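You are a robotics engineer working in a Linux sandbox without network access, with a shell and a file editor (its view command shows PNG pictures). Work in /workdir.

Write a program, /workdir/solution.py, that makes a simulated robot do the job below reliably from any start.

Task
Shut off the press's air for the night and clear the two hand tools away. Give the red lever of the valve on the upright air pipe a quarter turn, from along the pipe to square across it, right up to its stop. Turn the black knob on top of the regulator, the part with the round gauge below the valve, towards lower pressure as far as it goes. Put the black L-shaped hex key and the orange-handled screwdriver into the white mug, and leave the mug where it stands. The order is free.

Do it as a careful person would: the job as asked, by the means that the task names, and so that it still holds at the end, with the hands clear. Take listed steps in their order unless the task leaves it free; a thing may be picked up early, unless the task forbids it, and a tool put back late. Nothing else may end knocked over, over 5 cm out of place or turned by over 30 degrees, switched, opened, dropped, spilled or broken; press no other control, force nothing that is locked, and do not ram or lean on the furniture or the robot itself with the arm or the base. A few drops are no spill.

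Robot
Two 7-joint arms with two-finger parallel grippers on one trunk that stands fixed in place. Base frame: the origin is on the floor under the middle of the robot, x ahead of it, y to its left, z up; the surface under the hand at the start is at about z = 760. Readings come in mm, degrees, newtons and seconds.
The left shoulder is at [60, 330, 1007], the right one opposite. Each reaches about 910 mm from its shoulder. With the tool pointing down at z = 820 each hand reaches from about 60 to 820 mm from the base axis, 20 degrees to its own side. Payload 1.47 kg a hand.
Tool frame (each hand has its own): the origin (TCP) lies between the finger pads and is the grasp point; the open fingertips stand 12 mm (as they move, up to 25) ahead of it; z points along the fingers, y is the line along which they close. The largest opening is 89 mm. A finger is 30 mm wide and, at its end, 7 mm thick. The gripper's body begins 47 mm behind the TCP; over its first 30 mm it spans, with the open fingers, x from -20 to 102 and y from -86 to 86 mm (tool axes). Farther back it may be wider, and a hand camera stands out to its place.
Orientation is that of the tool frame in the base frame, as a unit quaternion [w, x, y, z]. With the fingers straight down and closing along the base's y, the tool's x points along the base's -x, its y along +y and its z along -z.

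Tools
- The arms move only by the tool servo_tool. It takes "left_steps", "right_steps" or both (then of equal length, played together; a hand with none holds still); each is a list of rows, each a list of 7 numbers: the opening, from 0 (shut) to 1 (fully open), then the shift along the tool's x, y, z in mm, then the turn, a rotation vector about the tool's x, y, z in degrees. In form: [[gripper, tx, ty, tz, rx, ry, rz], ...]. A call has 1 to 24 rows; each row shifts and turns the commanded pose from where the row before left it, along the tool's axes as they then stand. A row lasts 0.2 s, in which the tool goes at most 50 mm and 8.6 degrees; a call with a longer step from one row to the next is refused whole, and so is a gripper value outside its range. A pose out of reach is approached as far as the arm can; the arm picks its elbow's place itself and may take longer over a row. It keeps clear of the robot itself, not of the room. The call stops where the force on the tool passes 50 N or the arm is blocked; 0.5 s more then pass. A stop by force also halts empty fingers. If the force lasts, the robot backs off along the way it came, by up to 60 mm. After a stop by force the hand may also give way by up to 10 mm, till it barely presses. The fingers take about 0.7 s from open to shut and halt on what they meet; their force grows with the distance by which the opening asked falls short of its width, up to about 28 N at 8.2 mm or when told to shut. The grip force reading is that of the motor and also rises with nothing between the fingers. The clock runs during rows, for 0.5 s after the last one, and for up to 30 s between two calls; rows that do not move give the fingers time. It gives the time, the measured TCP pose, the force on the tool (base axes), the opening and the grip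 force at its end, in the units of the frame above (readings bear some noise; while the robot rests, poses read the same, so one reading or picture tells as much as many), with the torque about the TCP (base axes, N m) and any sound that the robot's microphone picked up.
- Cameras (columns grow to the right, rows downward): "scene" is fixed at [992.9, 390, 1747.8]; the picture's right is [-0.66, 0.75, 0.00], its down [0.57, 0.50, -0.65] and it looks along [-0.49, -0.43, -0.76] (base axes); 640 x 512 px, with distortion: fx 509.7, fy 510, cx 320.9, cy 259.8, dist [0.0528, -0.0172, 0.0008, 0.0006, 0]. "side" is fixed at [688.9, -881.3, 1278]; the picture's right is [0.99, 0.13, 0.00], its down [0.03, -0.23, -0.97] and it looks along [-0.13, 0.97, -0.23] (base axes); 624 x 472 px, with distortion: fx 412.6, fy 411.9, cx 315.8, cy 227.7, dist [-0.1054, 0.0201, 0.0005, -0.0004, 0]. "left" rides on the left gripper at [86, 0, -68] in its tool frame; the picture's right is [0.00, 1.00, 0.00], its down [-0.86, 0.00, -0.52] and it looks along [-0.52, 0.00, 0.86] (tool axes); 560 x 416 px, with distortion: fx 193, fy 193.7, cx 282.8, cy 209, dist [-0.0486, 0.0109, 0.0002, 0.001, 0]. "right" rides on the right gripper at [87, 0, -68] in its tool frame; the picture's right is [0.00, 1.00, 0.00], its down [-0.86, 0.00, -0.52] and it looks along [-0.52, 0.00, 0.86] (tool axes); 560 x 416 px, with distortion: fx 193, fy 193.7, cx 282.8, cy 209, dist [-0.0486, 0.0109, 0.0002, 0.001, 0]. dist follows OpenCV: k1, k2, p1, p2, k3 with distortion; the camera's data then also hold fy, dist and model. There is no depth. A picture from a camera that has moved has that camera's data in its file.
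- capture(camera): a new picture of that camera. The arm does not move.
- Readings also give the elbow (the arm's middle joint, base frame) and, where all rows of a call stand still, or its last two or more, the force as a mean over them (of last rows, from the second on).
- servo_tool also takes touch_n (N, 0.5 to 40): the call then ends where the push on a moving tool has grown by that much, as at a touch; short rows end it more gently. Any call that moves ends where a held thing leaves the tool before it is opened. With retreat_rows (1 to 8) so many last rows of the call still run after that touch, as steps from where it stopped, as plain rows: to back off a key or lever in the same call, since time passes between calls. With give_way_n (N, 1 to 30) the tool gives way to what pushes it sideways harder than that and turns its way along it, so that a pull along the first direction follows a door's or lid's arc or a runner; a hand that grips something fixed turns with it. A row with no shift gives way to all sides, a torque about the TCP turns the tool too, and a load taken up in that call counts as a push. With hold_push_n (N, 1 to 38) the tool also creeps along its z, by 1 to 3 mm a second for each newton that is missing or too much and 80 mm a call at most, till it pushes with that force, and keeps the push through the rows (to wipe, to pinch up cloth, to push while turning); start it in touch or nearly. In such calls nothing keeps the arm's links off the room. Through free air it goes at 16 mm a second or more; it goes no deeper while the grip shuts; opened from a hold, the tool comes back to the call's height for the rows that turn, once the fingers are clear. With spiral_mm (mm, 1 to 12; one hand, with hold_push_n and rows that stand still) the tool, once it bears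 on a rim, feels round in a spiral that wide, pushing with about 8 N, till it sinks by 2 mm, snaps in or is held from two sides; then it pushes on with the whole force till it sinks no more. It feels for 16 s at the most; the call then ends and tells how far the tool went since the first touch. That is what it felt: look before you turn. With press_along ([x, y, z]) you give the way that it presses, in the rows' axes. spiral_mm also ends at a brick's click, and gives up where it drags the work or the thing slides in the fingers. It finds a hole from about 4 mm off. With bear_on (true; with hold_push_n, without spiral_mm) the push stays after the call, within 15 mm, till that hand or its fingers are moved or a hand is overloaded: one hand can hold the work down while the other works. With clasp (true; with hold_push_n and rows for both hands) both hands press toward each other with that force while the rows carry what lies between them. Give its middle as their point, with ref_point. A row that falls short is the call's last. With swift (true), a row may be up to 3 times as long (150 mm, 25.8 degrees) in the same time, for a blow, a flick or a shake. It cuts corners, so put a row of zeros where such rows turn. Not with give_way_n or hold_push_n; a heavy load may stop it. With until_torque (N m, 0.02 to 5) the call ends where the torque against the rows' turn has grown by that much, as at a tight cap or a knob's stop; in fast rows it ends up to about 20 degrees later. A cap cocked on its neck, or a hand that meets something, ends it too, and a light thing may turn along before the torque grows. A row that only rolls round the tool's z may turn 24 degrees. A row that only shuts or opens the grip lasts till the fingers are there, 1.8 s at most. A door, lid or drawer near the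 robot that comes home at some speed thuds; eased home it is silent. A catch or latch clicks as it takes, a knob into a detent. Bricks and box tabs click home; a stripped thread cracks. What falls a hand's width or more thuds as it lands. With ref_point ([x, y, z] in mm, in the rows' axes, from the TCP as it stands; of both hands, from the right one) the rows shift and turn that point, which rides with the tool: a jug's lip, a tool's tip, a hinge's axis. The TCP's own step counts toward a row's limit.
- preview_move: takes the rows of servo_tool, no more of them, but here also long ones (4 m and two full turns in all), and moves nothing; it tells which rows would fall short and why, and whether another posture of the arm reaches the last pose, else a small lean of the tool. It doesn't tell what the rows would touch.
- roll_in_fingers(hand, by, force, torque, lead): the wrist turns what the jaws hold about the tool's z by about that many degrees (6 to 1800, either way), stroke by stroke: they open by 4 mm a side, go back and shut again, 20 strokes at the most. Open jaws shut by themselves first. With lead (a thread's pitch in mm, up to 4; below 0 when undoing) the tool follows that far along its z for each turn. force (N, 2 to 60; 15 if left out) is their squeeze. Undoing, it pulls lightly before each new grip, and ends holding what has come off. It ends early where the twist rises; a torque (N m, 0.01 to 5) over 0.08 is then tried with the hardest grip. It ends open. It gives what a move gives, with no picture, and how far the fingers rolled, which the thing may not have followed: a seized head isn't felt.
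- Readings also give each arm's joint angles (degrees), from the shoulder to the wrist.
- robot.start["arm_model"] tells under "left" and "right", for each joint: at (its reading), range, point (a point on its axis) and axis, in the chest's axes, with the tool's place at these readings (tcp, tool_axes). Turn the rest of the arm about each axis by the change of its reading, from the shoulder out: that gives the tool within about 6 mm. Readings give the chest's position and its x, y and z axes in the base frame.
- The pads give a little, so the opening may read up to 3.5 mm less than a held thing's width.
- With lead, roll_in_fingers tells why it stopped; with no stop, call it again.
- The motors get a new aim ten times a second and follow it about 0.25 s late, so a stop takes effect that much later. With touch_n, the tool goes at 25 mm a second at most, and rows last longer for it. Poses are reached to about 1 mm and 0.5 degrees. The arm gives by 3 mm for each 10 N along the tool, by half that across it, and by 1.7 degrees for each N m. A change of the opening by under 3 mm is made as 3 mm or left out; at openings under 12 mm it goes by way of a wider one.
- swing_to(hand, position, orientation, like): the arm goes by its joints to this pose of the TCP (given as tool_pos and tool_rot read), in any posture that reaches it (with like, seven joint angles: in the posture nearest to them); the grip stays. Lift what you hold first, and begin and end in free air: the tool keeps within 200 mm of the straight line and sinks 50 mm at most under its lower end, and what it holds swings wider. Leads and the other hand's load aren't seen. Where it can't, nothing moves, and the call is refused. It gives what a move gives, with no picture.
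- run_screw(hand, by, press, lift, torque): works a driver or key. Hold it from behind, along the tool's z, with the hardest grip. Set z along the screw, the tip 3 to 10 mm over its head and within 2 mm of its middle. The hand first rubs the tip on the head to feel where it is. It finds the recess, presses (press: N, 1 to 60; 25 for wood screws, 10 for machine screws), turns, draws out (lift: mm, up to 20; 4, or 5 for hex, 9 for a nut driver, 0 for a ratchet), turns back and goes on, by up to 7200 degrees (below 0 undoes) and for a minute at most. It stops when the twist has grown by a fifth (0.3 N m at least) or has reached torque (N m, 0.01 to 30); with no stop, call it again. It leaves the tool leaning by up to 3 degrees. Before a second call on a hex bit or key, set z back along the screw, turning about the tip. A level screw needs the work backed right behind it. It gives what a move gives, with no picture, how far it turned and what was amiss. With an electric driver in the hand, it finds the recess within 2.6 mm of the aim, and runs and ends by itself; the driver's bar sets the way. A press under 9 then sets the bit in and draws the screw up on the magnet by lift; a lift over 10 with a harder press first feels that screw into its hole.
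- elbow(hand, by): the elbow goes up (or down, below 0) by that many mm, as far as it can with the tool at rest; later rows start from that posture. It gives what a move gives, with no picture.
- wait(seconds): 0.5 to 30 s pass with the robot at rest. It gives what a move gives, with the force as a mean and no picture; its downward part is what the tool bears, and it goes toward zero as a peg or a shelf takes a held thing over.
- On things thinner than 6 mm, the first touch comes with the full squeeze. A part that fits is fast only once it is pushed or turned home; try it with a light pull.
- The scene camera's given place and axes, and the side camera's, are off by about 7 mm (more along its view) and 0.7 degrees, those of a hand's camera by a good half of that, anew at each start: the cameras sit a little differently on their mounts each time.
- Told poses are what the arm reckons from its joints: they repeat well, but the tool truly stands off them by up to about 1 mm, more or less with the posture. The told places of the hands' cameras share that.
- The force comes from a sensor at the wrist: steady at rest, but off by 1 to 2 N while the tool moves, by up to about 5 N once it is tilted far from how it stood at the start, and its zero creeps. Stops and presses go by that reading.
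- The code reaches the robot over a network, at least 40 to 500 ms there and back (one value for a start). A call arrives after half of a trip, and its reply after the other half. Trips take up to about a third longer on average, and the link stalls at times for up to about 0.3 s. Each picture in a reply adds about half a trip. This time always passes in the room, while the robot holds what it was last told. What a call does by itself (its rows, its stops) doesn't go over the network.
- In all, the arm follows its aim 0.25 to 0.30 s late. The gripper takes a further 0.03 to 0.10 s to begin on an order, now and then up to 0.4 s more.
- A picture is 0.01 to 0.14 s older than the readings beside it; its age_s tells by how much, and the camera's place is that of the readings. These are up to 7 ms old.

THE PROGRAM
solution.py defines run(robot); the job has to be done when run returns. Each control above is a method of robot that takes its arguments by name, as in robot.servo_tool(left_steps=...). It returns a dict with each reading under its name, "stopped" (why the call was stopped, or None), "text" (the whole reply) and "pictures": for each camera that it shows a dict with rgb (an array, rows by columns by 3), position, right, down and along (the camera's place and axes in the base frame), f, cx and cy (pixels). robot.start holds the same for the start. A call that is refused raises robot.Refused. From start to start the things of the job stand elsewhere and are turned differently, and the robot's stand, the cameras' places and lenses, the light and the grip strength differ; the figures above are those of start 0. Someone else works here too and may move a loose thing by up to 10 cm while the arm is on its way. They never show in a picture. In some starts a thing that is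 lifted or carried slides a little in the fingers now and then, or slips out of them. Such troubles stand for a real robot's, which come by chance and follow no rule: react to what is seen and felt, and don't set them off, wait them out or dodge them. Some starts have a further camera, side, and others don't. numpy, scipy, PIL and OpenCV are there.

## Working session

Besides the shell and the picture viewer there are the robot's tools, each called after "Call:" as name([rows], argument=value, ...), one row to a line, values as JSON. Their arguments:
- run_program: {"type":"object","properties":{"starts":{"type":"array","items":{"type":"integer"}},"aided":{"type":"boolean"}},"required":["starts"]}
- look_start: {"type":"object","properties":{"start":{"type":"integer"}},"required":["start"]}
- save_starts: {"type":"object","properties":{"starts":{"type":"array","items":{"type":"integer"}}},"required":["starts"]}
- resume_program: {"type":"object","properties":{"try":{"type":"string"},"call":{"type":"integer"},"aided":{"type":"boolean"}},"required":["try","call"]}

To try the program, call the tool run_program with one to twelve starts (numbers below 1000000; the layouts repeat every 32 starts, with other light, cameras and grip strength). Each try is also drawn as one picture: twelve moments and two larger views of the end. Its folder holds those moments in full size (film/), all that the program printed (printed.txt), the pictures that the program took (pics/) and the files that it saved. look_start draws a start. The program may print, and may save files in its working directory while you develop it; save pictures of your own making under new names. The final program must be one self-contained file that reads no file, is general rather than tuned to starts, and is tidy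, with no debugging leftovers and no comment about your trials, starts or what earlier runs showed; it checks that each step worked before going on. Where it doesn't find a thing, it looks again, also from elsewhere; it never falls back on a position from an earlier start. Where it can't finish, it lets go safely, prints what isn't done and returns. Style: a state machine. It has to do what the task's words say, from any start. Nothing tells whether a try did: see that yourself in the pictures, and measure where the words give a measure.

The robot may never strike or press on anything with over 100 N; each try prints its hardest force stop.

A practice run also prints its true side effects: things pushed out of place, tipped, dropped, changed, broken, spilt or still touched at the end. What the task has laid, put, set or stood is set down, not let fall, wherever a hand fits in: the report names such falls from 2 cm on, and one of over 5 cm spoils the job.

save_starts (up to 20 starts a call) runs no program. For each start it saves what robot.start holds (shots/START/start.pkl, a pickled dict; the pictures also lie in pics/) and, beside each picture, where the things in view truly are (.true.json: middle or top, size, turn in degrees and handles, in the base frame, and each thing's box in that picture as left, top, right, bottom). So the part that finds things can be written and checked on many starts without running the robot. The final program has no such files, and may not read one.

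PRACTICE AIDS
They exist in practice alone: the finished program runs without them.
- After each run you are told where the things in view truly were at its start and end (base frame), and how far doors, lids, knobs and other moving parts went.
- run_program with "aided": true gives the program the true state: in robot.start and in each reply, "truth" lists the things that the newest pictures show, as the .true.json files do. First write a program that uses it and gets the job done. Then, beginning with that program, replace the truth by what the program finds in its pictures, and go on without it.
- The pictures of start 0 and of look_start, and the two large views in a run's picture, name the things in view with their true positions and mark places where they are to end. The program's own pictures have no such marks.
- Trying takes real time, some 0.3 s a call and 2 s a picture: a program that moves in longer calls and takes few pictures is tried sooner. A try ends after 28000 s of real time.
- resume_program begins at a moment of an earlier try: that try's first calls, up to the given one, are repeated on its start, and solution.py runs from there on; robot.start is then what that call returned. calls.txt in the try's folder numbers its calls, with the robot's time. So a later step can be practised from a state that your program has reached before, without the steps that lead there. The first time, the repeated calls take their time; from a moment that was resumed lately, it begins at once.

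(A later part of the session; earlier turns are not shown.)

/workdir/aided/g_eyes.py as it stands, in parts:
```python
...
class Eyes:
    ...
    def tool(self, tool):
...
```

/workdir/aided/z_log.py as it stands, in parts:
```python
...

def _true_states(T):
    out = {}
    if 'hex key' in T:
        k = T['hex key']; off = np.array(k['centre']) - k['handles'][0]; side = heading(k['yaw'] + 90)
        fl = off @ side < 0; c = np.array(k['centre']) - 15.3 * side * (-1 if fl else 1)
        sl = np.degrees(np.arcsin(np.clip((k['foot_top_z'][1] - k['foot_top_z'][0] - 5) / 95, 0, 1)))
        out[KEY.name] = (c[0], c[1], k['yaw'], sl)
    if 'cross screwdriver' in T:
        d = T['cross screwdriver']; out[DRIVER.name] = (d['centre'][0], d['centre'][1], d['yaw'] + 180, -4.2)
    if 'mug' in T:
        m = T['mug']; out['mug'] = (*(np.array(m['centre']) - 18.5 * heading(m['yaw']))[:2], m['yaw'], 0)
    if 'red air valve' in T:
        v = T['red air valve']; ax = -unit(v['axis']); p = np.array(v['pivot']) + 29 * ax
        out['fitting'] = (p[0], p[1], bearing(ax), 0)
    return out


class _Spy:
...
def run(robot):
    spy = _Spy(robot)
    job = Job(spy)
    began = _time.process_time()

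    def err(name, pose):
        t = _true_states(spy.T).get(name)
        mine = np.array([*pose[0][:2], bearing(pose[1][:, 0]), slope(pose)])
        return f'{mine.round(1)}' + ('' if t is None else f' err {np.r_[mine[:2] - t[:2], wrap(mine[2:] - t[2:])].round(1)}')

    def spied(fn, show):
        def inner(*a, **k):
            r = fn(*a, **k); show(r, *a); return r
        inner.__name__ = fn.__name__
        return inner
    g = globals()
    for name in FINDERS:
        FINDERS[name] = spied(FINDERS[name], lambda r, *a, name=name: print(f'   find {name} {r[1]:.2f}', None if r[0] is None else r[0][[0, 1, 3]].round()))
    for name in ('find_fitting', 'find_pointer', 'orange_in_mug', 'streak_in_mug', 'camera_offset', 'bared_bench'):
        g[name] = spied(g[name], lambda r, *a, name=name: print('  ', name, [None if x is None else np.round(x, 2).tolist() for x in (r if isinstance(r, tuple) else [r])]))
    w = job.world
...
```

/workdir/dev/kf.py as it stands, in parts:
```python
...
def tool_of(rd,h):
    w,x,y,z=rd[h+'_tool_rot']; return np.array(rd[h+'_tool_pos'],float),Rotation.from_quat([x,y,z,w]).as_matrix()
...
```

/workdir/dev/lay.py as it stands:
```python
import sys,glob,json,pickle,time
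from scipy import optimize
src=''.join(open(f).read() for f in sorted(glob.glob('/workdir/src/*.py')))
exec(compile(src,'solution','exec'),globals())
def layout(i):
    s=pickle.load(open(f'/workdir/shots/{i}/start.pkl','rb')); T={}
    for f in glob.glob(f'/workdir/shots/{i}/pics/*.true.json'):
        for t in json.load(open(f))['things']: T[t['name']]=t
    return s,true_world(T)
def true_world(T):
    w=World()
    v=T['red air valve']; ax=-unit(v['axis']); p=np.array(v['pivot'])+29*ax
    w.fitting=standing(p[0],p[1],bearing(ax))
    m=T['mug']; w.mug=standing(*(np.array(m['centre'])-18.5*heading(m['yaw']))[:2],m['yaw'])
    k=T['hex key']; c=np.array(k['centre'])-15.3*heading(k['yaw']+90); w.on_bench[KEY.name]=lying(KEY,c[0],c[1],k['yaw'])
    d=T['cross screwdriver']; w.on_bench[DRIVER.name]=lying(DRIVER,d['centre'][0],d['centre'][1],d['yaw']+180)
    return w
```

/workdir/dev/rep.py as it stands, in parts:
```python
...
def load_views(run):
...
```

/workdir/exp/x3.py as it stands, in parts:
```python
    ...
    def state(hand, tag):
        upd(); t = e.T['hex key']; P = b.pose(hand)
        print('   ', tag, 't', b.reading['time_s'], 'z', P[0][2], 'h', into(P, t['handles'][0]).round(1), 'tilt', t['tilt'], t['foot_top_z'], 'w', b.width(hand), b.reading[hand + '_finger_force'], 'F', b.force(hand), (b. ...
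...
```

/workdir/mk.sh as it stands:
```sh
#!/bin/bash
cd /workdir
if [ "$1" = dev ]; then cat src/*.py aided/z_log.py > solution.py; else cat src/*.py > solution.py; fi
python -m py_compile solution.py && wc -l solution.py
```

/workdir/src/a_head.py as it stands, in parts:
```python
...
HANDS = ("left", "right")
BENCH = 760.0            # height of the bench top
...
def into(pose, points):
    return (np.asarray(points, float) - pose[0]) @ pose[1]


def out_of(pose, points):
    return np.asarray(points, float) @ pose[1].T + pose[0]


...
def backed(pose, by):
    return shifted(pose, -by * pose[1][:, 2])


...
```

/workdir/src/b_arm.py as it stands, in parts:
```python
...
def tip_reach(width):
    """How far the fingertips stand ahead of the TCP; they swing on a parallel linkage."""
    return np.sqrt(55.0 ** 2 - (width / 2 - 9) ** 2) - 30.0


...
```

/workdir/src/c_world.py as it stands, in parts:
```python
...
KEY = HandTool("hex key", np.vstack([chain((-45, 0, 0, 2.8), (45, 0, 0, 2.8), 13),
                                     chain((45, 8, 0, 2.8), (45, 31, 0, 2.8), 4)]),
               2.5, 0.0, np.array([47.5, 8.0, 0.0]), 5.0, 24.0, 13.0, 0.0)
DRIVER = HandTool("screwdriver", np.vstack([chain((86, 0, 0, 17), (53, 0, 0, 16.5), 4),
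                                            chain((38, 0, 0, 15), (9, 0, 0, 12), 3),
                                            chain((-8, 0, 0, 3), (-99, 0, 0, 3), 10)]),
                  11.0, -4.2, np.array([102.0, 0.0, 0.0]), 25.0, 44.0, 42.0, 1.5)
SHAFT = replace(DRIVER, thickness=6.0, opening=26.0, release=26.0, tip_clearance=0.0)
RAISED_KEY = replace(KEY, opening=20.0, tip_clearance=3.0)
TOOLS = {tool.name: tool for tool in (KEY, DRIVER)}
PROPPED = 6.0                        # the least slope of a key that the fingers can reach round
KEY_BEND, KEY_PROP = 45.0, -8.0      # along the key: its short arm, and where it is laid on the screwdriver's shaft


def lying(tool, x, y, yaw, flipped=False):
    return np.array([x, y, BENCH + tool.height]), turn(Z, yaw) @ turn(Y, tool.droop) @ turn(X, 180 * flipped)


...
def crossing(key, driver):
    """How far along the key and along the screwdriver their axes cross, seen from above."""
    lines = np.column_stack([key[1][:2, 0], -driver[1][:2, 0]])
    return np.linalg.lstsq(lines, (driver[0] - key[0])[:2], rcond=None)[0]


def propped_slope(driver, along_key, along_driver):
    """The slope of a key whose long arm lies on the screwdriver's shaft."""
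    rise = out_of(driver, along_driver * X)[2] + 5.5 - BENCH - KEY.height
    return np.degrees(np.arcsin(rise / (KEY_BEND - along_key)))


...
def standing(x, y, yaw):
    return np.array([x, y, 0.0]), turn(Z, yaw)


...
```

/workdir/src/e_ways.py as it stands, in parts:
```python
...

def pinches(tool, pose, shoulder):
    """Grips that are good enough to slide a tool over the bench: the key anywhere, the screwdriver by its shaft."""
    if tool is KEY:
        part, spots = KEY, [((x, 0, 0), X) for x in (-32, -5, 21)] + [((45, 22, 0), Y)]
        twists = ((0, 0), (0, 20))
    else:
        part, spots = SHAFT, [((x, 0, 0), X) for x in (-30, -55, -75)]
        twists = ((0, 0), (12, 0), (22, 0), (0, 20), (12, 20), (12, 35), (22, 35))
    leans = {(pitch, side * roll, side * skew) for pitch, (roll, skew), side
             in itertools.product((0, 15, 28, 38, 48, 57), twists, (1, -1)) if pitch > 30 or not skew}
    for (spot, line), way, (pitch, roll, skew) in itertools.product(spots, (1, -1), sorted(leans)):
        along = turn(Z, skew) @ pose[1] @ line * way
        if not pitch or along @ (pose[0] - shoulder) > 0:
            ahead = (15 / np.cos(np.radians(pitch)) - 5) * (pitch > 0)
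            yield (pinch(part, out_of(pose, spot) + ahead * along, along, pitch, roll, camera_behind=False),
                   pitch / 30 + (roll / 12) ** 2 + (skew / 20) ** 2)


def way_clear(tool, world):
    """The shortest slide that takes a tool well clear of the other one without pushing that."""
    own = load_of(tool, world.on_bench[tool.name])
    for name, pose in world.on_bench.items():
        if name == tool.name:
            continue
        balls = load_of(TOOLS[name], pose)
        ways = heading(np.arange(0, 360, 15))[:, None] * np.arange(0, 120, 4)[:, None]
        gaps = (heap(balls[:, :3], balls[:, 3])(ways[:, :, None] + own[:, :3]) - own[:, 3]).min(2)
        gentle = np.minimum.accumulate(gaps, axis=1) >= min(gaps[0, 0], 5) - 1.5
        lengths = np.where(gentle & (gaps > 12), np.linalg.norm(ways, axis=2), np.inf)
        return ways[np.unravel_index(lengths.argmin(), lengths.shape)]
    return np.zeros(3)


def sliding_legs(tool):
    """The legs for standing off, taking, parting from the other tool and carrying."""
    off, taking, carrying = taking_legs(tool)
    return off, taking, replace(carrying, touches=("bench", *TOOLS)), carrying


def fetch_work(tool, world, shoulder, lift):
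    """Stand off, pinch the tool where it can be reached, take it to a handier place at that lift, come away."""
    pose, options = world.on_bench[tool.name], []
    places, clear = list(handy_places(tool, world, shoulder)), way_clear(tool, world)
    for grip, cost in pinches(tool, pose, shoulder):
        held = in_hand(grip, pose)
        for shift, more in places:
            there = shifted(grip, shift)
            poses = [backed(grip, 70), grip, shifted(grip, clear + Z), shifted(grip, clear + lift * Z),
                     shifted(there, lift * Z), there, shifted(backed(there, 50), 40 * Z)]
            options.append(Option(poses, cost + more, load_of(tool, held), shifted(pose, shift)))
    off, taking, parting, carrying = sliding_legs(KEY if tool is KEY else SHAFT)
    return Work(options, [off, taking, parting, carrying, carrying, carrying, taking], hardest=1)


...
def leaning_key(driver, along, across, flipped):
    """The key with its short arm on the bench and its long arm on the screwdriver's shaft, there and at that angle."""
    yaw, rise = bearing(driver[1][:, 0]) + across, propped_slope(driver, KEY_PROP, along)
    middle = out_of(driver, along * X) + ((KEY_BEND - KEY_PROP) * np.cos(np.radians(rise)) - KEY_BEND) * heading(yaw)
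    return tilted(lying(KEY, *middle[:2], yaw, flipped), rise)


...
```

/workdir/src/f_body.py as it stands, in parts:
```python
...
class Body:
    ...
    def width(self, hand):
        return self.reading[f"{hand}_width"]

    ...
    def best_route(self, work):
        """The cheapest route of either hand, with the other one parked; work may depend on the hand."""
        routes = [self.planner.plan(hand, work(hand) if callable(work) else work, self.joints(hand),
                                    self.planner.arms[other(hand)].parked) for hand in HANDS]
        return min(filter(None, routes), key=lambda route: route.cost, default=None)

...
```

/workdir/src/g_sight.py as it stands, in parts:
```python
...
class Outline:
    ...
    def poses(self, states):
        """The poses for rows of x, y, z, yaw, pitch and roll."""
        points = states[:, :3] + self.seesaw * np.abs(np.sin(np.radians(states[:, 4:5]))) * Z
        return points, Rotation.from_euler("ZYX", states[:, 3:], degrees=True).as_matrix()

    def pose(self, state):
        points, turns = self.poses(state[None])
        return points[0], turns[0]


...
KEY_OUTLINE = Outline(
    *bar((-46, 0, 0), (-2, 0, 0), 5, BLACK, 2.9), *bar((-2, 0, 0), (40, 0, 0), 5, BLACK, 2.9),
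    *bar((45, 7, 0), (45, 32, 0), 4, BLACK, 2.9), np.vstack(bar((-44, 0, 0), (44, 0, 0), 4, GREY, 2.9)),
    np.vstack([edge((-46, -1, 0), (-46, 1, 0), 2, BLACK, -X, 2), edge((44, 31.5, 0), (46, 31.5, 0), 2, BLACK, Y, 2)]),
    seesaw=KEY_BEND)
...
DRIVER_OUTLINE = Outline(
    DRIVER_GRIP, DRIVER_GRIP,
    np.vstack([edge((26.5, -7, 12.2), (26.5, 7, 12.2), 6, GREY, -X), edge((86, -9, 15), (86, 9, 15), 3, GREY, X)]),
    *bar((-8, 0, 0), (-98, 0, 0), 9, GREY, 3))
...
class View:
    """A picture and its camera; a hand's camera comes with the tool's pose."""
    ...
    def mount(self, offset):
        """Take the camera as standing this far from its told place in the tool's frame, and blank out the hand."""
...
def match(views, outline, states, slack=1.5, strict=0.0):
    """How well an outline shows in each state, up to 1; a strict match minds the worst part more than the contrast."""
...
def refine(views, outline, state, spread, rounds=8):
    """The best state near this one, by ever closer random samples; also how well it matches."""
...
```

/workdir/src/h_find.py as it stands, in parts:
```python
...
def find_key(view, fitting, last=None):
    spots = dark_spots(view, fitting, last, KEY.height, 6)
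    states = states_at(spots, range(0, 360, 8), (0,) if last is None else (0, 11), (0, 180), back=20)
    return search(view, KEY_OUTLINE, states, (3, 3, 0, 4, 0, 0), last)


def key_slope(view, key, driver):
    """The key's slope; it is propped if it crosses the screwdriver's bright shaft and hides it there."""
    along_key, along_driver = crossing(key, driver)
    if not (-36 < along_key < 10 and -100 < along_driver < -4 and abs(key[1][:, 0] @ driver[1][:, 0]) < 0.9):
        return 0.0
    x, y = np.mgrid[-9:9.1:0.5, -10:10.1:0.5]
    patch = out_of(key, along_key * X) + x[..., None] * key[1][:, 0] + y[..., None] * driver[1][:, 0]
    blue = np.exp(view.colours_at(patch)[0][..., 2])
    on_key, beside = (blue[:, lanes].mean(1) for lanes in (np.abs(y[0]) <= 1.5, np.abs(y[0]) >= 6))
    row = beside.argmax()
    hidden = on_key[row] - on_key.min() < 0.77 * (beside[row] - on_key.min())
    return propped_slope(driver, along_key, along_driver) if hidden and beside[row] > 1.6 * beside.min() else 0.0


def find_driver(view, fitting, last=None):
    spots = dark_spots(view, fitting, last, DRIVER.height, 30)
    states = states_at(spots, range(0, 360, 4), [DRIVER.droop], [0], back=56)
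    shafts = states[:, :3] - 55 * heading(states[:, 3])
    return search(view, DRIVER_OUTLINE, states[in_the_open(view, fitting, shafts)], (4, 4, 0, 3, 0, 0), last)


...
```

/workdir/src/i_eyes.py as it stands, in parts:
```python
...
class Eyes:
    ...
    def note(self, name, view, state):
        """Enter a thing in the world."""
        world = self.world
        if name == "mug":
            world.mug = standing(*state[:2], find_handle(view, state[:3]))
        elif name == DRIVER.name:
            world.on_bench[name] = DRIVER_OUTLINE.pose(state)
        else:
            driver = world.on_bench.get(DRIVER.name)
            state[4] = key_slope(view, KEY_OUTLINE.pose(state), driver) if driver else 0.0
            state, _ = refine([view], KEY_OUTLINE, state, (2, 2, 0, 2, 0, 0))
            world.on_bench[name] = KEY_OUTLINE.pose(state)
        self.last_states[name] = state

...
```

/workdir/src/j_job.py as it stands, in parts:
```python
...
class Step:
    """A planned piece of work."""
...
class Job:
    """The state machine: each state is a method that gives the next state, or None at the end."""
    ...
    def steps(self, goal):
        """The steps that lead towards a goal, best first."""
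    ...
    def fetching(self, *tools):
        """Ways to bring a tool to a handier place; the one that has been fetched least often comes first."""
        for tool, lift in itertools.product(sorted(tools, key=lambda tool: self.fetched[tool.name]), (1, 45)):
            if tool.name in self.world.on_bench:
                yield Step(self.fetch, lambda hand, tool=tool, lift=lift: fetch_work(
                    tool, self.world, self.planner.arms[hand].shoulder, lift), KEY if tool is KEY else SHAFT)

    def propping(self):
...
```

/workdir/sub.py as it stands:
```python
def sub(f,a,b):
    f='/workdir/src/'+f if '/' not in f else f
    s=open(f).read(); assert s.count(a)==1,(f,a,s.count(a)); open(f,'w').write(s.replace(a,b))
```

View /workdir/v/s2048c.png

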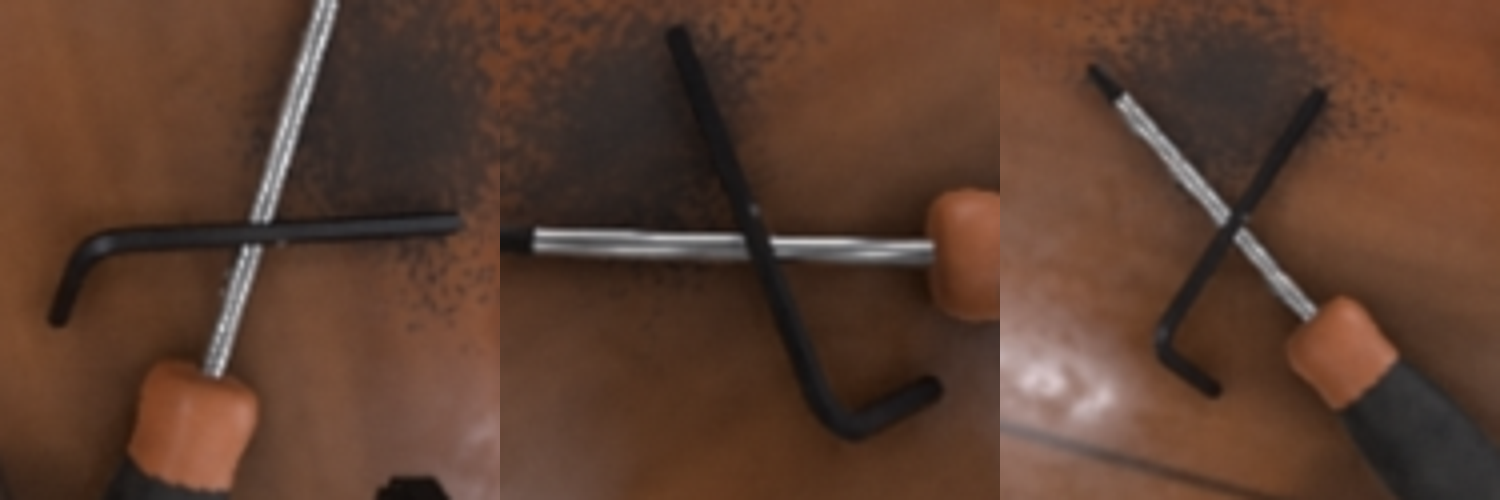

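```bash
cd /workdir/dev; export OMP_NUM_THREADS=1; cat > t2048b.py <<'E'
from lay import *
np.set_printoptions(suppress=True,precision=1)
s,w0=layout(0)
class R: start=s
for kst in ([608,-112.7,762.5,167.9,15.1,0],[609.7,-112.8,762.5,167.9,0,0],[602,-114,762.5,161.6,14.2,0]):
    job=Job(R); w=job.world; w.fitting,w.mug,w.lever=w0.fitting,w0.mug,90; job.turned={'knob','valve'}
    w.on_bench[DRIVER.name]=lying(DRIVER,584.8,-143.4,236.6); w.on_bench[KEY.name]=KEY_OUTLINE.pose(np.array(kst,float))
    for goal in (KEY.name,DRIVER.name):
        for st in job.steps(goal):
            t=time.time(); r=st.route or job.body.best_route(st.work)
            msg='-'
            if r:
                g=r.option.poses[1]; msg=f'{r.hand} cost {r.cost:.1f} grip in key {into(w.on_bench[KEY.name],g[0])} in driver {into(w.on_bench[DRIVER.name],g[0])} z {g[1][:,2]*100} y {g[1][:,1]*100}'
            print(kst[4],goal,st.state.__name__,st.part.name,st.part.opening,msg,f'{time.time()-t:.0f}s',flush=True)
E
python t2048b.py
```

```text
15.1 hex key stow hex key 20.0 - 15s
15.1 hex key fetch hex key 24.0 - 10s
15.1 hex key fetch hex key 24.0 - 11s
15.1 hex key fetch screwdriver 26.0 - 15s
15.1 hex key fetch screwdriver 26.0 - 17s
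15.1 screwdriver stow screwdriver 44.0 - 12s
15.1 screwdriver fetch screwdriver 26.0 - 14s
15.1 screwdriver fetch screwdriver 26.0 - 15s
0 hex key fetch hex key 24.0 right cost 4.1 grip in key [-35.7  -0.   25.5] in driver [-50.8  37.2  20.7] z [ 25.3  -5.4 -96.6] y [-21.  -97.8  -0. ] 8s
0 hex key fetch hex key 24.0 right cost 4.1 grip in key [-32.    0.   22.4] in driver [-49.7  33.8  17.6] z [   0.    0. -100.] y [-21.  -97.8   0. ] 5s
0 hex key fetch screwdriver 26.0 right cost 2.6 grip in key [-10.8 -38.6  25.4] in driver [-77.6   0.   22.6] z [ 14.2  21.6 -96.6] y [ 83.5 -55.    0. ] 6s
0 hex key fetch screwdriver 26.0 right cost 2.2 grip in key [ -9.2 -34.5  22.4] in driver [-73.6   0.   19.3] z [   0.    0. -100.] y [ 83.5 -55.    0. ] 6s
0 hex key stow hex key 24.0 - 0s
0 screwdriver stow screwdriver 44.0 - 9s
0 screwdriver fetch screwdriver 26.0 right cost 2.6 grip in key [-10.8 -38.6  25.4] in driver [-77.6   0.   22.6] z [ 14.2  21.6 -96.6] y [ 83.5 -55.    0. ] 6s
0 screwdriver fetch screwdriver 26.0 right cost 2.3 grip in key [ -9.2 -34.5  22.4] in driver [-73.6   0.   19.3] z [   0.    0. -100.] y [ 83.5 -55.    0. ] 8s
14.2 hex key stow hex key 20.0 - 15s
14.2 hex key fetch hex key 24.0 right cost 3.8 grip in key [38.8 18.3 24.7] in driver [ -3.8 -39.2  17.3] z [  8.2  24.6 -96.6] y [ 94.9 -31.6  -0. ] 5s
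14.2 hex key fetch hex key 24.0 right cost 3.6 grip in key [38.8 18.3 24.7] in driver [ -3.8 -39.2  17.3] z [  8.2  24.6 -96.6] y [ 94.9 -31.6  -0. ] 5s
14.2 hex key fetch screwdriver 26.0 - 18s
14.2 hex key fetch screwdriver 26.0 - 15s
14.2 screwdriver stow screwdriver 44.0 - 13s
14.2 screwdriver fetch screwdriver 26.0 - 15s
14.2 screwdriver fetch screwdriver 26.0 - 17s
```

```bash
cd /workdir/dev; export OMP_NUM_THREADS=1; cat > t2048c.py <<'E'
from rep import *
V=load_views('046_start2048')
KEY_OUTLINE.seesaw=0
P=KEY_OUTLINE.pose(np.array([610.4,-113.1,774.2,169.1,-10,-40.]))
D=lying(DRIVER,584.8,-143.4,236.6)
for n in ('189_right','237_left','260_right','284_left','306_right','325_right'):
    t=V[n].tool; g=backed(t,-70); tip=backed(g,-tip_reach(5))[0]
    print(n,'tip',tip,'in key',into(P,tip),'in driver',into(D,tip),'z',g[1][:,2]*100,'y in key',g[1][:,1]@P[1]*100)
E
python t2048c.py; ls ../runs/046_start2048/film; grep -n "servo" ../runs/046_start2048/calls.txt | sed -n 1,2p
```

```text
189_right tip [ 629.3 -115.3  779.3] in key [-17.8  -6.4   5.5] in driver [-47.2  21.7  11.8] z [-26.3 -11.5 -95.8] y in key [20.3 62.7 75.2]
237_left tip [ 670.1 -125.8  771.4] in key [-60.6  -4.1   6.8] in driver [-61.4  61.5   4.9] z [ 73.  -15.  -66.6] y in key [ 1.3 76.8 64.1]
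260_right tip [ 666.7 -138.3  771. ] in key [-59.7   6.1  14.6] in driver [-49.2  65.6   3.6] z [ 63.3 -39.1 -66.8] y in key [34.9 75.5 55.6]
284_left tip [ 672.8 -124.3  772. ] in key [-62.8  -6.3   6.3] in driver [-64.2  62.9   5.8] z [ 72.9 -15.5 -66.6] y in key [ 1.8 76.7 64.1]
306_right tip [ 557.3 -111.9  763.6] in key [49.8 19.4 -9.3] in driver [-11.7 -40.3  -6.6] z [  7.9  24.4 -96.7] y in key [-97.7  -0.9  21.5]
325_right tip [ 557.4 -110.6  764. ] in key [50.  18.1 -9.8] in driver [-12.8 -41.   -6.1] z [  8.1  24.4 -96.6] y in key [-97.6  -0.7  21.7]
00_0s.png
01_24s.png
02_50s.png
03_86s.png
04_115s.png
05_147s.png
06_194s.png
07_258s.png
08_377s.png
09_582s.png
10_756s.png
11_964s.png
41:41 60.8 s servo_tool
42:42 62.6 s servo_tool
```

```bash
cd /workdir; cp -r src old/src_046; python - <<'E'
from sub import sub
sub('c_world.py', """RAISED_KEY = replace(""", """HANDLE = replace(DRIVER, thickness=32.0, opening=52.0, release=52.0, tip_clearance=3.0)
RAISED_KEY = replace(""")
sub('c_world.py', """KEY_BEND, KEY_PROP = 45.0, -8.0      # along the key: its short arm, and where it is laid on the screwdriver's shaft
""", """KEY_BEND, KEY_PROP = 45.0, -8.0      # along the key: its short arm, and where it is laid on the screwdriver's shaft
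SHORT_ARM = 31.0
""")
sub('c_world.py', '''def propped_slope(driver, along_key, along_driver):
    """The slope of a key whose long arm lies on the screwdriver's shaft."""
    rise = out_of(driver, along_driver * X)[2] + 5.5 - BENCH - KEY.height
    return np.degrees(np.arcsin(rise / (KEY_BEND - along_key)))
''', '''def slope_onto(driver, along_driver, run):
    """The slope of a key's long arm that lies on the screwdriver's shaft this far from its lower end."""
    rise = out_of(driver, along_driver * X)[2] + 5.5 - BENCH - KEY.height
    return np.degrees(np.arcsin(rise / run))
''')
sub('e_ways.py', "propped_slope(driver, KEY_PROP, along)", "slope_onto(driver, along, KEY_BEND - KEY_PROP)")
sub('e_ways.py', '''def pinches(tool, pose, shoulder):
    """Grips that are good enough to slide a tool over the bench: the key anywhere, the screwdriver by its shaft."""
    if tool is KEY:
        part, spots = KEY, [((x, 0, 0), X) for x in (-32, -5, 21)] + [((45, 22, 0), Y)]
        twists = ((0, 0), (0, 20))
    else:
        part, spots = SHAFT, [((x, 0, 0), X) for x in (-30, -55, -75)]
        twists = ((0, 0), (12, 0), (22, 0), (0, 20), (12, 20), (12, 35), (22, 35))
''', '''def pinches(part, pose, shoulder):
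    """Grips on a part of a tool that are good enough to slide it over the bench."""
    if part is KEY:
        spots, twists = [((x, 0, 0), X) for x in (-32, -5, 21)] + [((45, 22, 0), Y)], ((0, 0), (0, 20))
    elif part is HANDLE:
        spots, twists = [((x, 0, 0), X) for x in (50, 68)], ((0, 0), (12, 0))
    else:
        spots = [((x, 0, 0), X) for x in (-30, -55, -75)]
        twists = ((0, 0), (12, 0), (22, 0), (0, 20), (12, 20), (12, 35), (22, 35))
''')
sub('e_ways.py', "np.arange(0, 120, 4)", "np.arange(0, 140, 4)")
sub('e_ways.py', "sliding_legs(KEY if tool is KEY else SHAFT)", "sliding_legs(tool)")
sub('j_job.py', '''        for tool, lift in itertools.product(sorted(tools, key=lambda tool: self.fetched[tool.name]), (1, 45)):
            if tool.name in self.world.on_bench:
                yield Step(self.fetch, lambda hand, tool=tool, lift=lift: fetch_work(
                    tool, self.world, self.planner.arms[hand].shoulder, lift), KEY if tool is KEY else SHAFT)
''', '''        parts = [part for tool in sorted(tools, key=lambda tool: self.fetched[tool.name])
                 for part in ([KEY] if tool is KEY else [SHAFT, HANDLE]) if tool.name in self.world.on_bench]
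        for part, lift in itertools.product(parts, (1, 45)):
            yield Step(self.fetch, lambda hand, part=part, lift=lift: fetch_work(
                part, self.world, self.planner.arms[hand].shoulder, lift), part)
''')
sub('h_find.py', '''def key_slope(view, key, driver):
    """The key's slope; it is propped if it crosses the screwdriver's bright shaft and hides it there."""
    along_key, along_driver = crossing(key, driver)
    if not (-36 < along_key < 10 and -100 < along_driver < -4 and abs(key[1][:, 0] @ driver[1][:, 0]) < 0.9):
        return 0.0
''', '''def on_shaft(view, key, driver):
    """Whether the key crosses the screwdriver's bright shaft and hides it there."""
    along_key, along_driver = crossing(key, driver)
    if not (abs(along_key) < 36 and -100 < along_driver < -4 and abs(key[1][:, 0] @ driver[1][:, 0]) < 0.9):
        return False
''')
sub('h_find.py', '''    return propped_slope(driver, along_key, along_driver) if hidden and beside[row] > 1.6 * beside.min() else 0.0
''', '''    return hidden and beside[row] > 1.6 * beside.min()


def key_rests(view, key, driver):
    """The pitches and rolls in which the key may rest.

    It lies flat, or on the shaft with its free end up, or astride the shaft on its two tips with the bend up.
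    """
    flipped = key[1][2, 2] < 0
    if driver is None or not on_shaft(view, key, driver):
        return [(0, 180 * flipped)]
    (along_key, along_driver), rests = crossing(key, driver), []
    if along_key < 10:
        rests.append((slope_onto(driver, along_driver, KEY_BEND - along_key), 180 * flipped))
    if along_key > -12:
        dip = slope_onto(driver, along_driver, KEY_BEND + along_key)
        roll = np.degrees(np.arcsin(min(0.9, 2 * KEY_BEND * np.sin(np.radians(dip)) / SHORT_ARM)))
        rests.append((-dip, 180 + roll if flipped else -roll))
    return rests
''')
sub('i_eyes.py', '''            driver = world.on_bench.get(DRIVER.name)
            state[4] = key_slope(view, KEY_OUTLINE.pose(state), driver) if driver else 0.0
            state, _ = refine([view], KEY_OUTLINE, state, (2, 2, 0, 2, 0, 0))
''', '''            rests = key_rests(view, KEY_OUTLINE.pose(state), world.on_bench.get(DRIVER.name))
            fits = [refine([view], KEY_OUTLINE, np.r_[state[:4], rest], (3, 3, 0, 3, 0, 0)) for rest in rests]
            state, _ = max(fits, key=lambda fit: fit[1] + 0.05 * (fit[0][4] > 0))
''')
E
grep -n "propped_slope\|key_slope" src/*.py aided/*.py dev/*.py | head; ./mk.sh
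cat > dev/t2048d.py <<'E'
from rep import *
V=load_views('046_start2048'); fit=standing(850,50,0)
lastk=None; D=lying(DRIVER,579,-139.5,234.8)
for n,v in V.items():
    if int(n[:3])<180: continue
    d,sd=find_driver(v,fit)
    if sd>0.55: D=DRIVER_OUTLINE.pose(d)
    k,sk=find_key(v,fit,lastk)
    rests=key_rests(v,KEY_OUTLINE.pose(k),D)
    fits=[refine([v],KEY_OUTLINE,np.r_[k[:4],r],(3,3,0,3,0,0)) for r in rests]
    lastk=max(fits,key=lambda f:f[1]+0.05*(f[0][4]>0))[0]
    print(n,f'{sk:.2f}',[(s[[0,1,3,4,5]].round().tolist(),round(float(c),2)) for s,c in fits],flush=True)
E
cd dev; export OMP_NUM_THREADS=1; python t2048d.py
```

```text
dev/rep.py:32:            k[4]=key_slope(v,KEY_OUTLINE.pose(k),DRIVER_OUTLINE.pose(lastd)); k,s3=refine([v],KEY_OUTLINE,k,(2,2,0,2,0,0)); lastk=k
1862 solution.py
181_right 0.88 [([595.0, -103.0, 159.0, 12.0, 0.0], 0.82), ([603.0, -106.0, 159.0, -17.0, -58.0], 0.41)]
189_right 0.86 [([593.0, -103.0, 159.0, 12.0, 0.0], 0.82), ([584.0, -98.0, 153.0, -18.0, -61.0], 0.22)]
203_left 0.43 [([607.0, -112.0, 184.0, 19.0, 0.0], 0.43), ([614.0, -115.0, 168.0, -13.0, -39.0], 0.66)]
205_left 0.80 [([608.0, -113.0, 168.0, 17.0, 0.0], 0.68), ([612.0, -113.0, 169.0, -12.0, -39.0], 0.8)]
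208_left 0.66 [([608.0, -113.0, 184.0, 17.0, 0.0], 0.41), ([614.0, -115.0, 169.0, -12.0, -38.0], 0.66)]
210_left 0.80 [([608.0, -112.0, 168.0, 17.0, 0.0], 0.67), ([612.0, -113.0, 169.0, -13.0, -39.0], 0.79)]
213_left 0.66 [([608.0, -113.0, 183.0, 18.0, 0.0], 0.4), ([613.0, -115.0, 169.0, -12.0, -37.0], 0.66)]
221_right 0.80 [([606.0, -113.0, 168.0, 17.0, 0.0], 0.66), ([610.0, -114.0, 169.0, -13.0, -39.0], 0.8)]
224_right 0.68 [([605.0, -112.0, 183.0, 18.0, 0.0], 0.41), ([611.0, -113.0, 169.0, -12.0, -38.0], 0.67)]
226_right 0.80 [([606.0, -113.0, 168.0, 17.0, 0.0], 0.66), ([611.0, -114.0, 169.0, -12.0, -39.0], 0.8)]
237_left 0.82 [([606.0, -112.0, 169.0, 18.0, 0.0], 0.66), ([612.0, -113.0, 169.0, -12.0, -38.0], 0.82)]
250_left 0.66 [([608.0, -113.0, 184.0, 17.0, 0.0], 0.44), ([614.0, -115.0, 169.0, -12.0, -38.0], 0.66)]
252_left 0.80 [([607.0, -112.0, 168.0, 17.0, 0.0], 0.66), ([612.0, -113.0, 169.0, -13.0, -39.0], 0.8)]
260_right 0.83 [([605.0, -112.0, 171.0, 17.0, 0.0], 0.63), ([611.0, -113.0, 169.0, -13.0, -40.0], 0.83)]
273_right 0.68 [([605.0, -111.0, 183.0, 18.0, 0.0], 0.44), ([610.0, -113.0, 169.0, -12.0, -38.0], 0.67)]
275_right 0.80 [([606.0, -112.0, 168.0, 17.0, 0.0], 0.66), ([611.0, -113.0, 169.0, -12.0, -39.0], 0.8)]
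284_left 0.82 [([606.0, -112.0, 169.0, 18.0, 0.0], 0.67), ([612.0, -113.0, 169.0, -12.0, -38.0], 0.83)]
300_right 0.66 [([600.0, -114.0, 176.0, 16.0, 0.0], 0.37), ([607.0, -116.0, 162.0, -14.0, -43.0], 0.69)]
302_right 0.89 [([601.0, -115.0, 162.0, 16.0, 0.0], 0.67), ([606.0, -116.0, 162.0, -14.0, -43.0], 0.89)]
306_right 0.81 [([604.0, -115.0, 169.0, 16.0, 0.0], 0.39), ([609.0, -117.0, 162.0, -14.0, -43.0], 0.81)]
312_left 0.65 [([603.0, -114.0, 176.0, 16.0, 0.0], 0.37), ([609.0, -116.0, 162.0, -13.0, -42.0], 0.65)]
319_right 0.90 [([601.0, -113.0, 162.0, 16.0, 0.0], 0.64), ([606.0, -115.0, 162.0, -14.0, -43.0], 0.9)]
325_right 0.82 [([603.0, -115.0, 169.0, 16.0, 0.0], 0.38), ([609.0, -117.0, 162.0, -14.0, -43.0], 0.82)]
330_left 0.60 [([603.0, -114.0, 174.0, 16.0, 0.0], 0.36), ([609.0, -116.0, 162.0, -13.0, -42.0], 0.6)]
332_left 0.89 [([603.0, -113.0, 162.0, 16.0, 0.0], 0.64), ([607.0, -115.0, 162.0, -14.0, -43.0], 0.9)]
338_right 0.81 [([603.0, -115.0, 169.0, 16.0, 0.0], 0.36), ([609.0, -117.0, 161.0, -14.0, -43.0], 0.81)]
343_left 0.66 [([603.0, -114.0, 175.0, 16.0, 0.0], 0.39), ([609.0, -116.0, 162.0, -13.0, -42.0], 0.66)]
345_left 0.89 [([603.0, -113.0, 161.0, 16.0, 0.0], 0.64), ([607.0, -115.0, 162.0, -14.0, -43.0], 0.89)]
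348_left 0.67 [([603.0, -114.0, 176.0, 16.0, 0.0], 0.38), ([610.0, -116.0, 162.0, -13.0, -42.0], 0.67)]
351_left 0.89 [([603.0, -114.0, 161.0, 16.0, 0.0], 0.64), ([607.0, -115.0, 162.0, -14.0, -43.0], 0.9)]
353_left 0.68 [([603.0, -114.0, 175.0, 16.0, 0.0], 0.39), ([610.0, -116.0, 162.0, -13.0, -42.0], 0.67)]
355_left 0.89 [([603.0, -113.0, 161.0, 16.0, 0.0], 0.65), ([607.0, -115.0, 162.0, -14.0, -43.0], 0.89)]
358_left 0.66 [([603.0, -115.0, 175.0, 16.0, 0.0], 0.37), ([609.0, -116.0, 162.0, -13.0, -42.0], 0.65)]
360_left 0.89 [([603.0, -113.0, 161.0, 16.0, 0.0], 0.64), ([608.0, -115.0, 162.0, -14.0, -43.0], 0.89)]
362_left 0.66 [([603.0, -115.0, 175.0, 16.0, 0.0], 0.38), ([609.0, -117.0, 162.0, -13.0, -42.0], 0.66)]
364_left 0.89 [([603.0, -113.0, 161.0, 16.0, 0.0], 0.65), ([607.0, -115.0, 162.0, -14.0, -43.0], 0.89)]
367_left 0.67 [([602.0, -114.0, 176.0, 16.0, 0.0], 0.39), ([609.0, -116.0, 162.0, -13.0, -42.0], 0.67)]
369_left 0.90 [([603.0, -113.0, 161.0, 16.0, 0.0], 0.64), ([607.0, -115.0, 162.0, -14.0, -43.0], 0.9)]
```

```bash
cd /workdir/dev; export OMP_NUM_THREADS=1; cat > kr.py <<'E'
from kf import *
exec(open('/workdir/aided/z_log.py').read().split('class _Spy')[0])
n=bad=0; margins=[]
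for d in sorted(glob.glob('/workdir/runs/04[0-5]*')):
    L=open(d+'/printed.txt').read().split('\n'); offs={}; cur=None; drv=None
    for i,l in enumerate(L):
        m=re.match(r'\s+picture (\d+) (left|right)',l)
        if m: cur=(m.group(1),m.group(2))
        m=re.match(r'\s+camera_offset \[(.*)\]',l)
        if m and cur: offs[cur[1]]=np.array(eval(m.group(1)))
        m=re.match(r'\s+noted screwdriver \[(.*?)\]',l)
        if m: drv=np.array(m.group(1).split(),float)
        m=re.match(r'\s+noted hex key \[(.*?)\]',l)
        if m and drv is not None:
            k=np.array(m.group(1).split(),float); D=lying(DRIVER,*drv[:3])
            ak,ad=crossing(lying(KEY,*k[:3]),D)
            if not(abs(ak)<40 and -105<ad<0): continue
            f=glob.glob(f'{d}/**/{cur[0]}_*.pkl',recursive=True)
            if not f: continue
            pic,rd,T,_=pickle.load(open(f[0],'rb')); v=View(pic,tool_of(rd,cur[1])); v.mount(offs[cur[1]])
            st,sc=max((refine([v],KEY_OUTLINE,np.array([k[0],k[1],762.5,k[2],k[3],r]),(3,3,0,4,0,0)) for r in (0,180)),key=lambda x:x[1])
            if sc<0.4: continue
            rests=key_rests(v,KEY_OUTLINE.pose(st),D)
            fits=[refine([v],KEY_OUTLINE,np.r_[st[:4],r],(3,3,0,3,0,0)) for r in rests]
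            s=max(fits,key=lambda f:f[1]+0.05*(f[0][4]>0))[0]; n+=1
            if len(fits)>1: margins.append(fits[0][1]-fits[1][1])
            if abs(s[4]-k[3])>4: print(os.path.basename(d),cur,'old',k,'cross',round(ak),round(ad),[(s[4:].round().tolist(),round(float(c),2)) for s,c in fits],T['hex key']['centre'],T['hex key']['foot_top_z'],flush=True)
print(n,np.sort(margins)[:15]*100,len(margins))
E
cat > t2048e.py <<'E'
from lay import *
np.set_printoptions(suppress=True,precision=1)
s,w0=layout(0)
class R: start=s
for kst in ([612,-113,762.5,169,-12,-39],[608,-112.7,762.5,167.9,15.1,0]):
    job=Job(R); w=job.world; w.fitting,w.mug,w.lever=w0.fitting,w0.mug,90; job.turned={'knob','valve'}
    w.on_bench[DRIVER.name]=lying(DRIVER,584.8,-143.4,236.6); w.on_bench[KEY.name]=KEY_OUTLINE.pose(np.array(kst,float))
    for st in job.steps(KEY.name):
        t=time.time(); r=st.route or job.body.best_route(st.work)
        msg='-'
        if r:
            g=r.option.poses[1]; msg=f'{r.hand} cost {r.cost:.1f} grip in key {into(w.on_bench[KEY.name],g[0])} in driver {into(w.on_bench[DRIVER.name],g[0])} z {g[1][:,2]*100} clear {(r.option.poses[2][0]-g[0])@w.on_bench[DRIVER.name][1]}'
        print(kst[4],st.state.__name__,st.part.name,st.part.opening,msg,f'{time.time()-t:.0f}s',flush=True)
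E
(timeout 560 python kr.py > /tmp/a.txt 2>&1 & timeout 560 python t2048e.py > /tmp/b.txt 2>&1; wait); cat /tmp/a.txt /tmp/b.txt
```

```text
044_start1052 ('14', 'left') old [560.6  17.   11.4  -0. ] cross 17 -77 [([-8.0, 203.0], 0.77)] [564.0, 4.0, 763.0] [748.0, 778.0]
044_start1052 ('15', 'left') old [561.7  15.3  10.6  -0. ] cross 18 -77 [([-8.0, 203.0], 0.96)] [564.0, 4.0, 763.0] [748.0, 778.0]
045_start1111 ('15', 'right') old [ 725.6 -137.1  120.5   -0. ] cross 35 -46 [([-8.0, -22.0], 0.72)] [717.0, -149.0, 763.0] [748.0, 778.0]
91 [ 1.   7.9 12.1 15.9 17.3 21.2 23.2 23.7 24.7 26.5 26.8 26.8 28.5 29.8
 29.9] 85
-12 fetch hex key 24.0 left cost 9.0 grip in key [-30.8 -14.5  17.9] in driver [-52.3  38.3  20.8] z [ 25.4  -4.9 -96.6] clear [-75.6  -4.5   6.6] 11s
-12 fetch hex key 24.0 right cost 4.0 grip in key [-27.9 -12.1  15. ] in driver [-51.1  34.9  17.7] z [   0.    0. -100.] clear [-75.6  -4.5   6.6] 4s
-12 fetch screwdriver 26.0 right cost 2.1 grip in key [ -5.7 -40.7 -10.3] in driver [-77.6   0.   22.6] z [ 14.2  21.6 -96.6] clear [72.  24.  -4.3] 14s
-12 fetch screwdriver 26.0 right cost 2.2 grip in key [ -5.7 -40.7 -10.3] in driver [-77.6   0.   22.6] z [ 14.2  21.6 -96.6] clear [72.  24.  -4.3] 8s
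-12 fetch screwdriver 52.0 right cost 1.4 grip in key [42.3 58.6 56.5] in driver [50.9 -0.  12.9] z [   0.    0. -100.] clear [72.  24.  -4.3] 7s
-12 fetch screwdriver 52.0 right cost 1.5 grip in key [42.3 58.6 56.5] in driver [50.9 -0.  12.9] z [   0.    0. -100.] clear [72.  24.  -4.3] 1s
-12 stow hex key 24.0 - 0s
15.1 stow hex key 20.0 - 16s
15.1 fetch hex key 24.0 - 10s
15.1 fetch hex key 24.0 - 11s
15.1 fetch screwdriver 26.0 - 14s
15.1 fetch screwdriver 26.0 - 18s
15.1 fetch screwdriver 52.0 right cost 1.9 grip in key [36.  98.1 23.5] in driver [68.8 -0.  11.5] z [   0.    0. -100.] clear [19.7 39.3 -0.4] 7s
15.1 fetch screwdriver 52.0 - 11s
```

```bash
cd /workdir; python - <<'E'
p='aided/z_log.py'; s=open(p).read()
s=s.replace("""    spy = _Spy(robot)
    job = Job(spy)
""","""    spy = _Spy(robot)
    resumed = robot.start['time_s'] > 0
    if resumed:
        spy.start = pickle.load(open(f'/workdir/shots/{_RESUME}/start.pkl', 'rb'))
    job = Job(spy)
    if resumed:
        b = job.body; b.reading = spy.last = robot.wait(seconds=0.5)
        b.aim = {h: b.pose(h) for h in HANDS}; b.asked = {h: b.width(h) for h in HANDS}
        job.world.fitting, job.world.lever, job.turned = standing(*_FITTING), 90.0, {'knob', 'valve'}
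        job.fetched.update(_FETCHED)
        job.locate = job.survey
""").replace("def _true_states","_RESUME, _FITTING, _FETCHED = 2048, (850, 50, 0), {}\n\n\ndef _true_states",1)
open(p,'w').write(s)
E
./mk.sh dev
```

```text
1980 solution.py
```

Call:
resume_program(try="046_start2048", call=170, aided=true)

```text
start 2048: the program ran to its end; ended at 466 s after 77 calls; force stops 0; side effects: none; picture: runs/048_start2048/film.png
truly, at the start (base frame, mm): red air valve middle [821.0, 50.0, 1179.0], turned to 0.0 degrees (shut 90.0, open 0.0); pressure knob middle [850.0, -45.0, 971.0], turned to 200.0 degrees (shut 0.0, open 320.0); hex key middle [715.0, 158.0, 762.0], turned -12.0 degrees; mug middle [473.0, 50.0, 807.0], turned 166.0 degrees; cross screwdriver middle [581.0, -139.0, 775.0], turned 55.0 degrees
truly, at the end (base frame, mm): red air valve middle [821.0, 104.0, 1125.0], turned to 90.0 degrees (shut 90.0, open 0.0); pressure knob middle [850.0, -45.0, 971.0], turned to 0.0 degrees (shut 0.0, open 320.0); hex key middle [496.0, 21.0, 814.0], turned 123.0 degrees; mug middle [473.0, 50.0, 807.0], turned 167.0 degrees; cross screwdriver middle [491.0, 69.0, 865.0], turned 71.0 degrees
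truly, parts that move: red air valve turns from 90 (shut) to 0 (open) degrees: 0 at the start, 0 to 90 on the way, 90 at the end; pressure knob turns from 0 (shut) to 320 (open) degrees: 200 at the start, -0 to 200 on the way, 0 at the end
```

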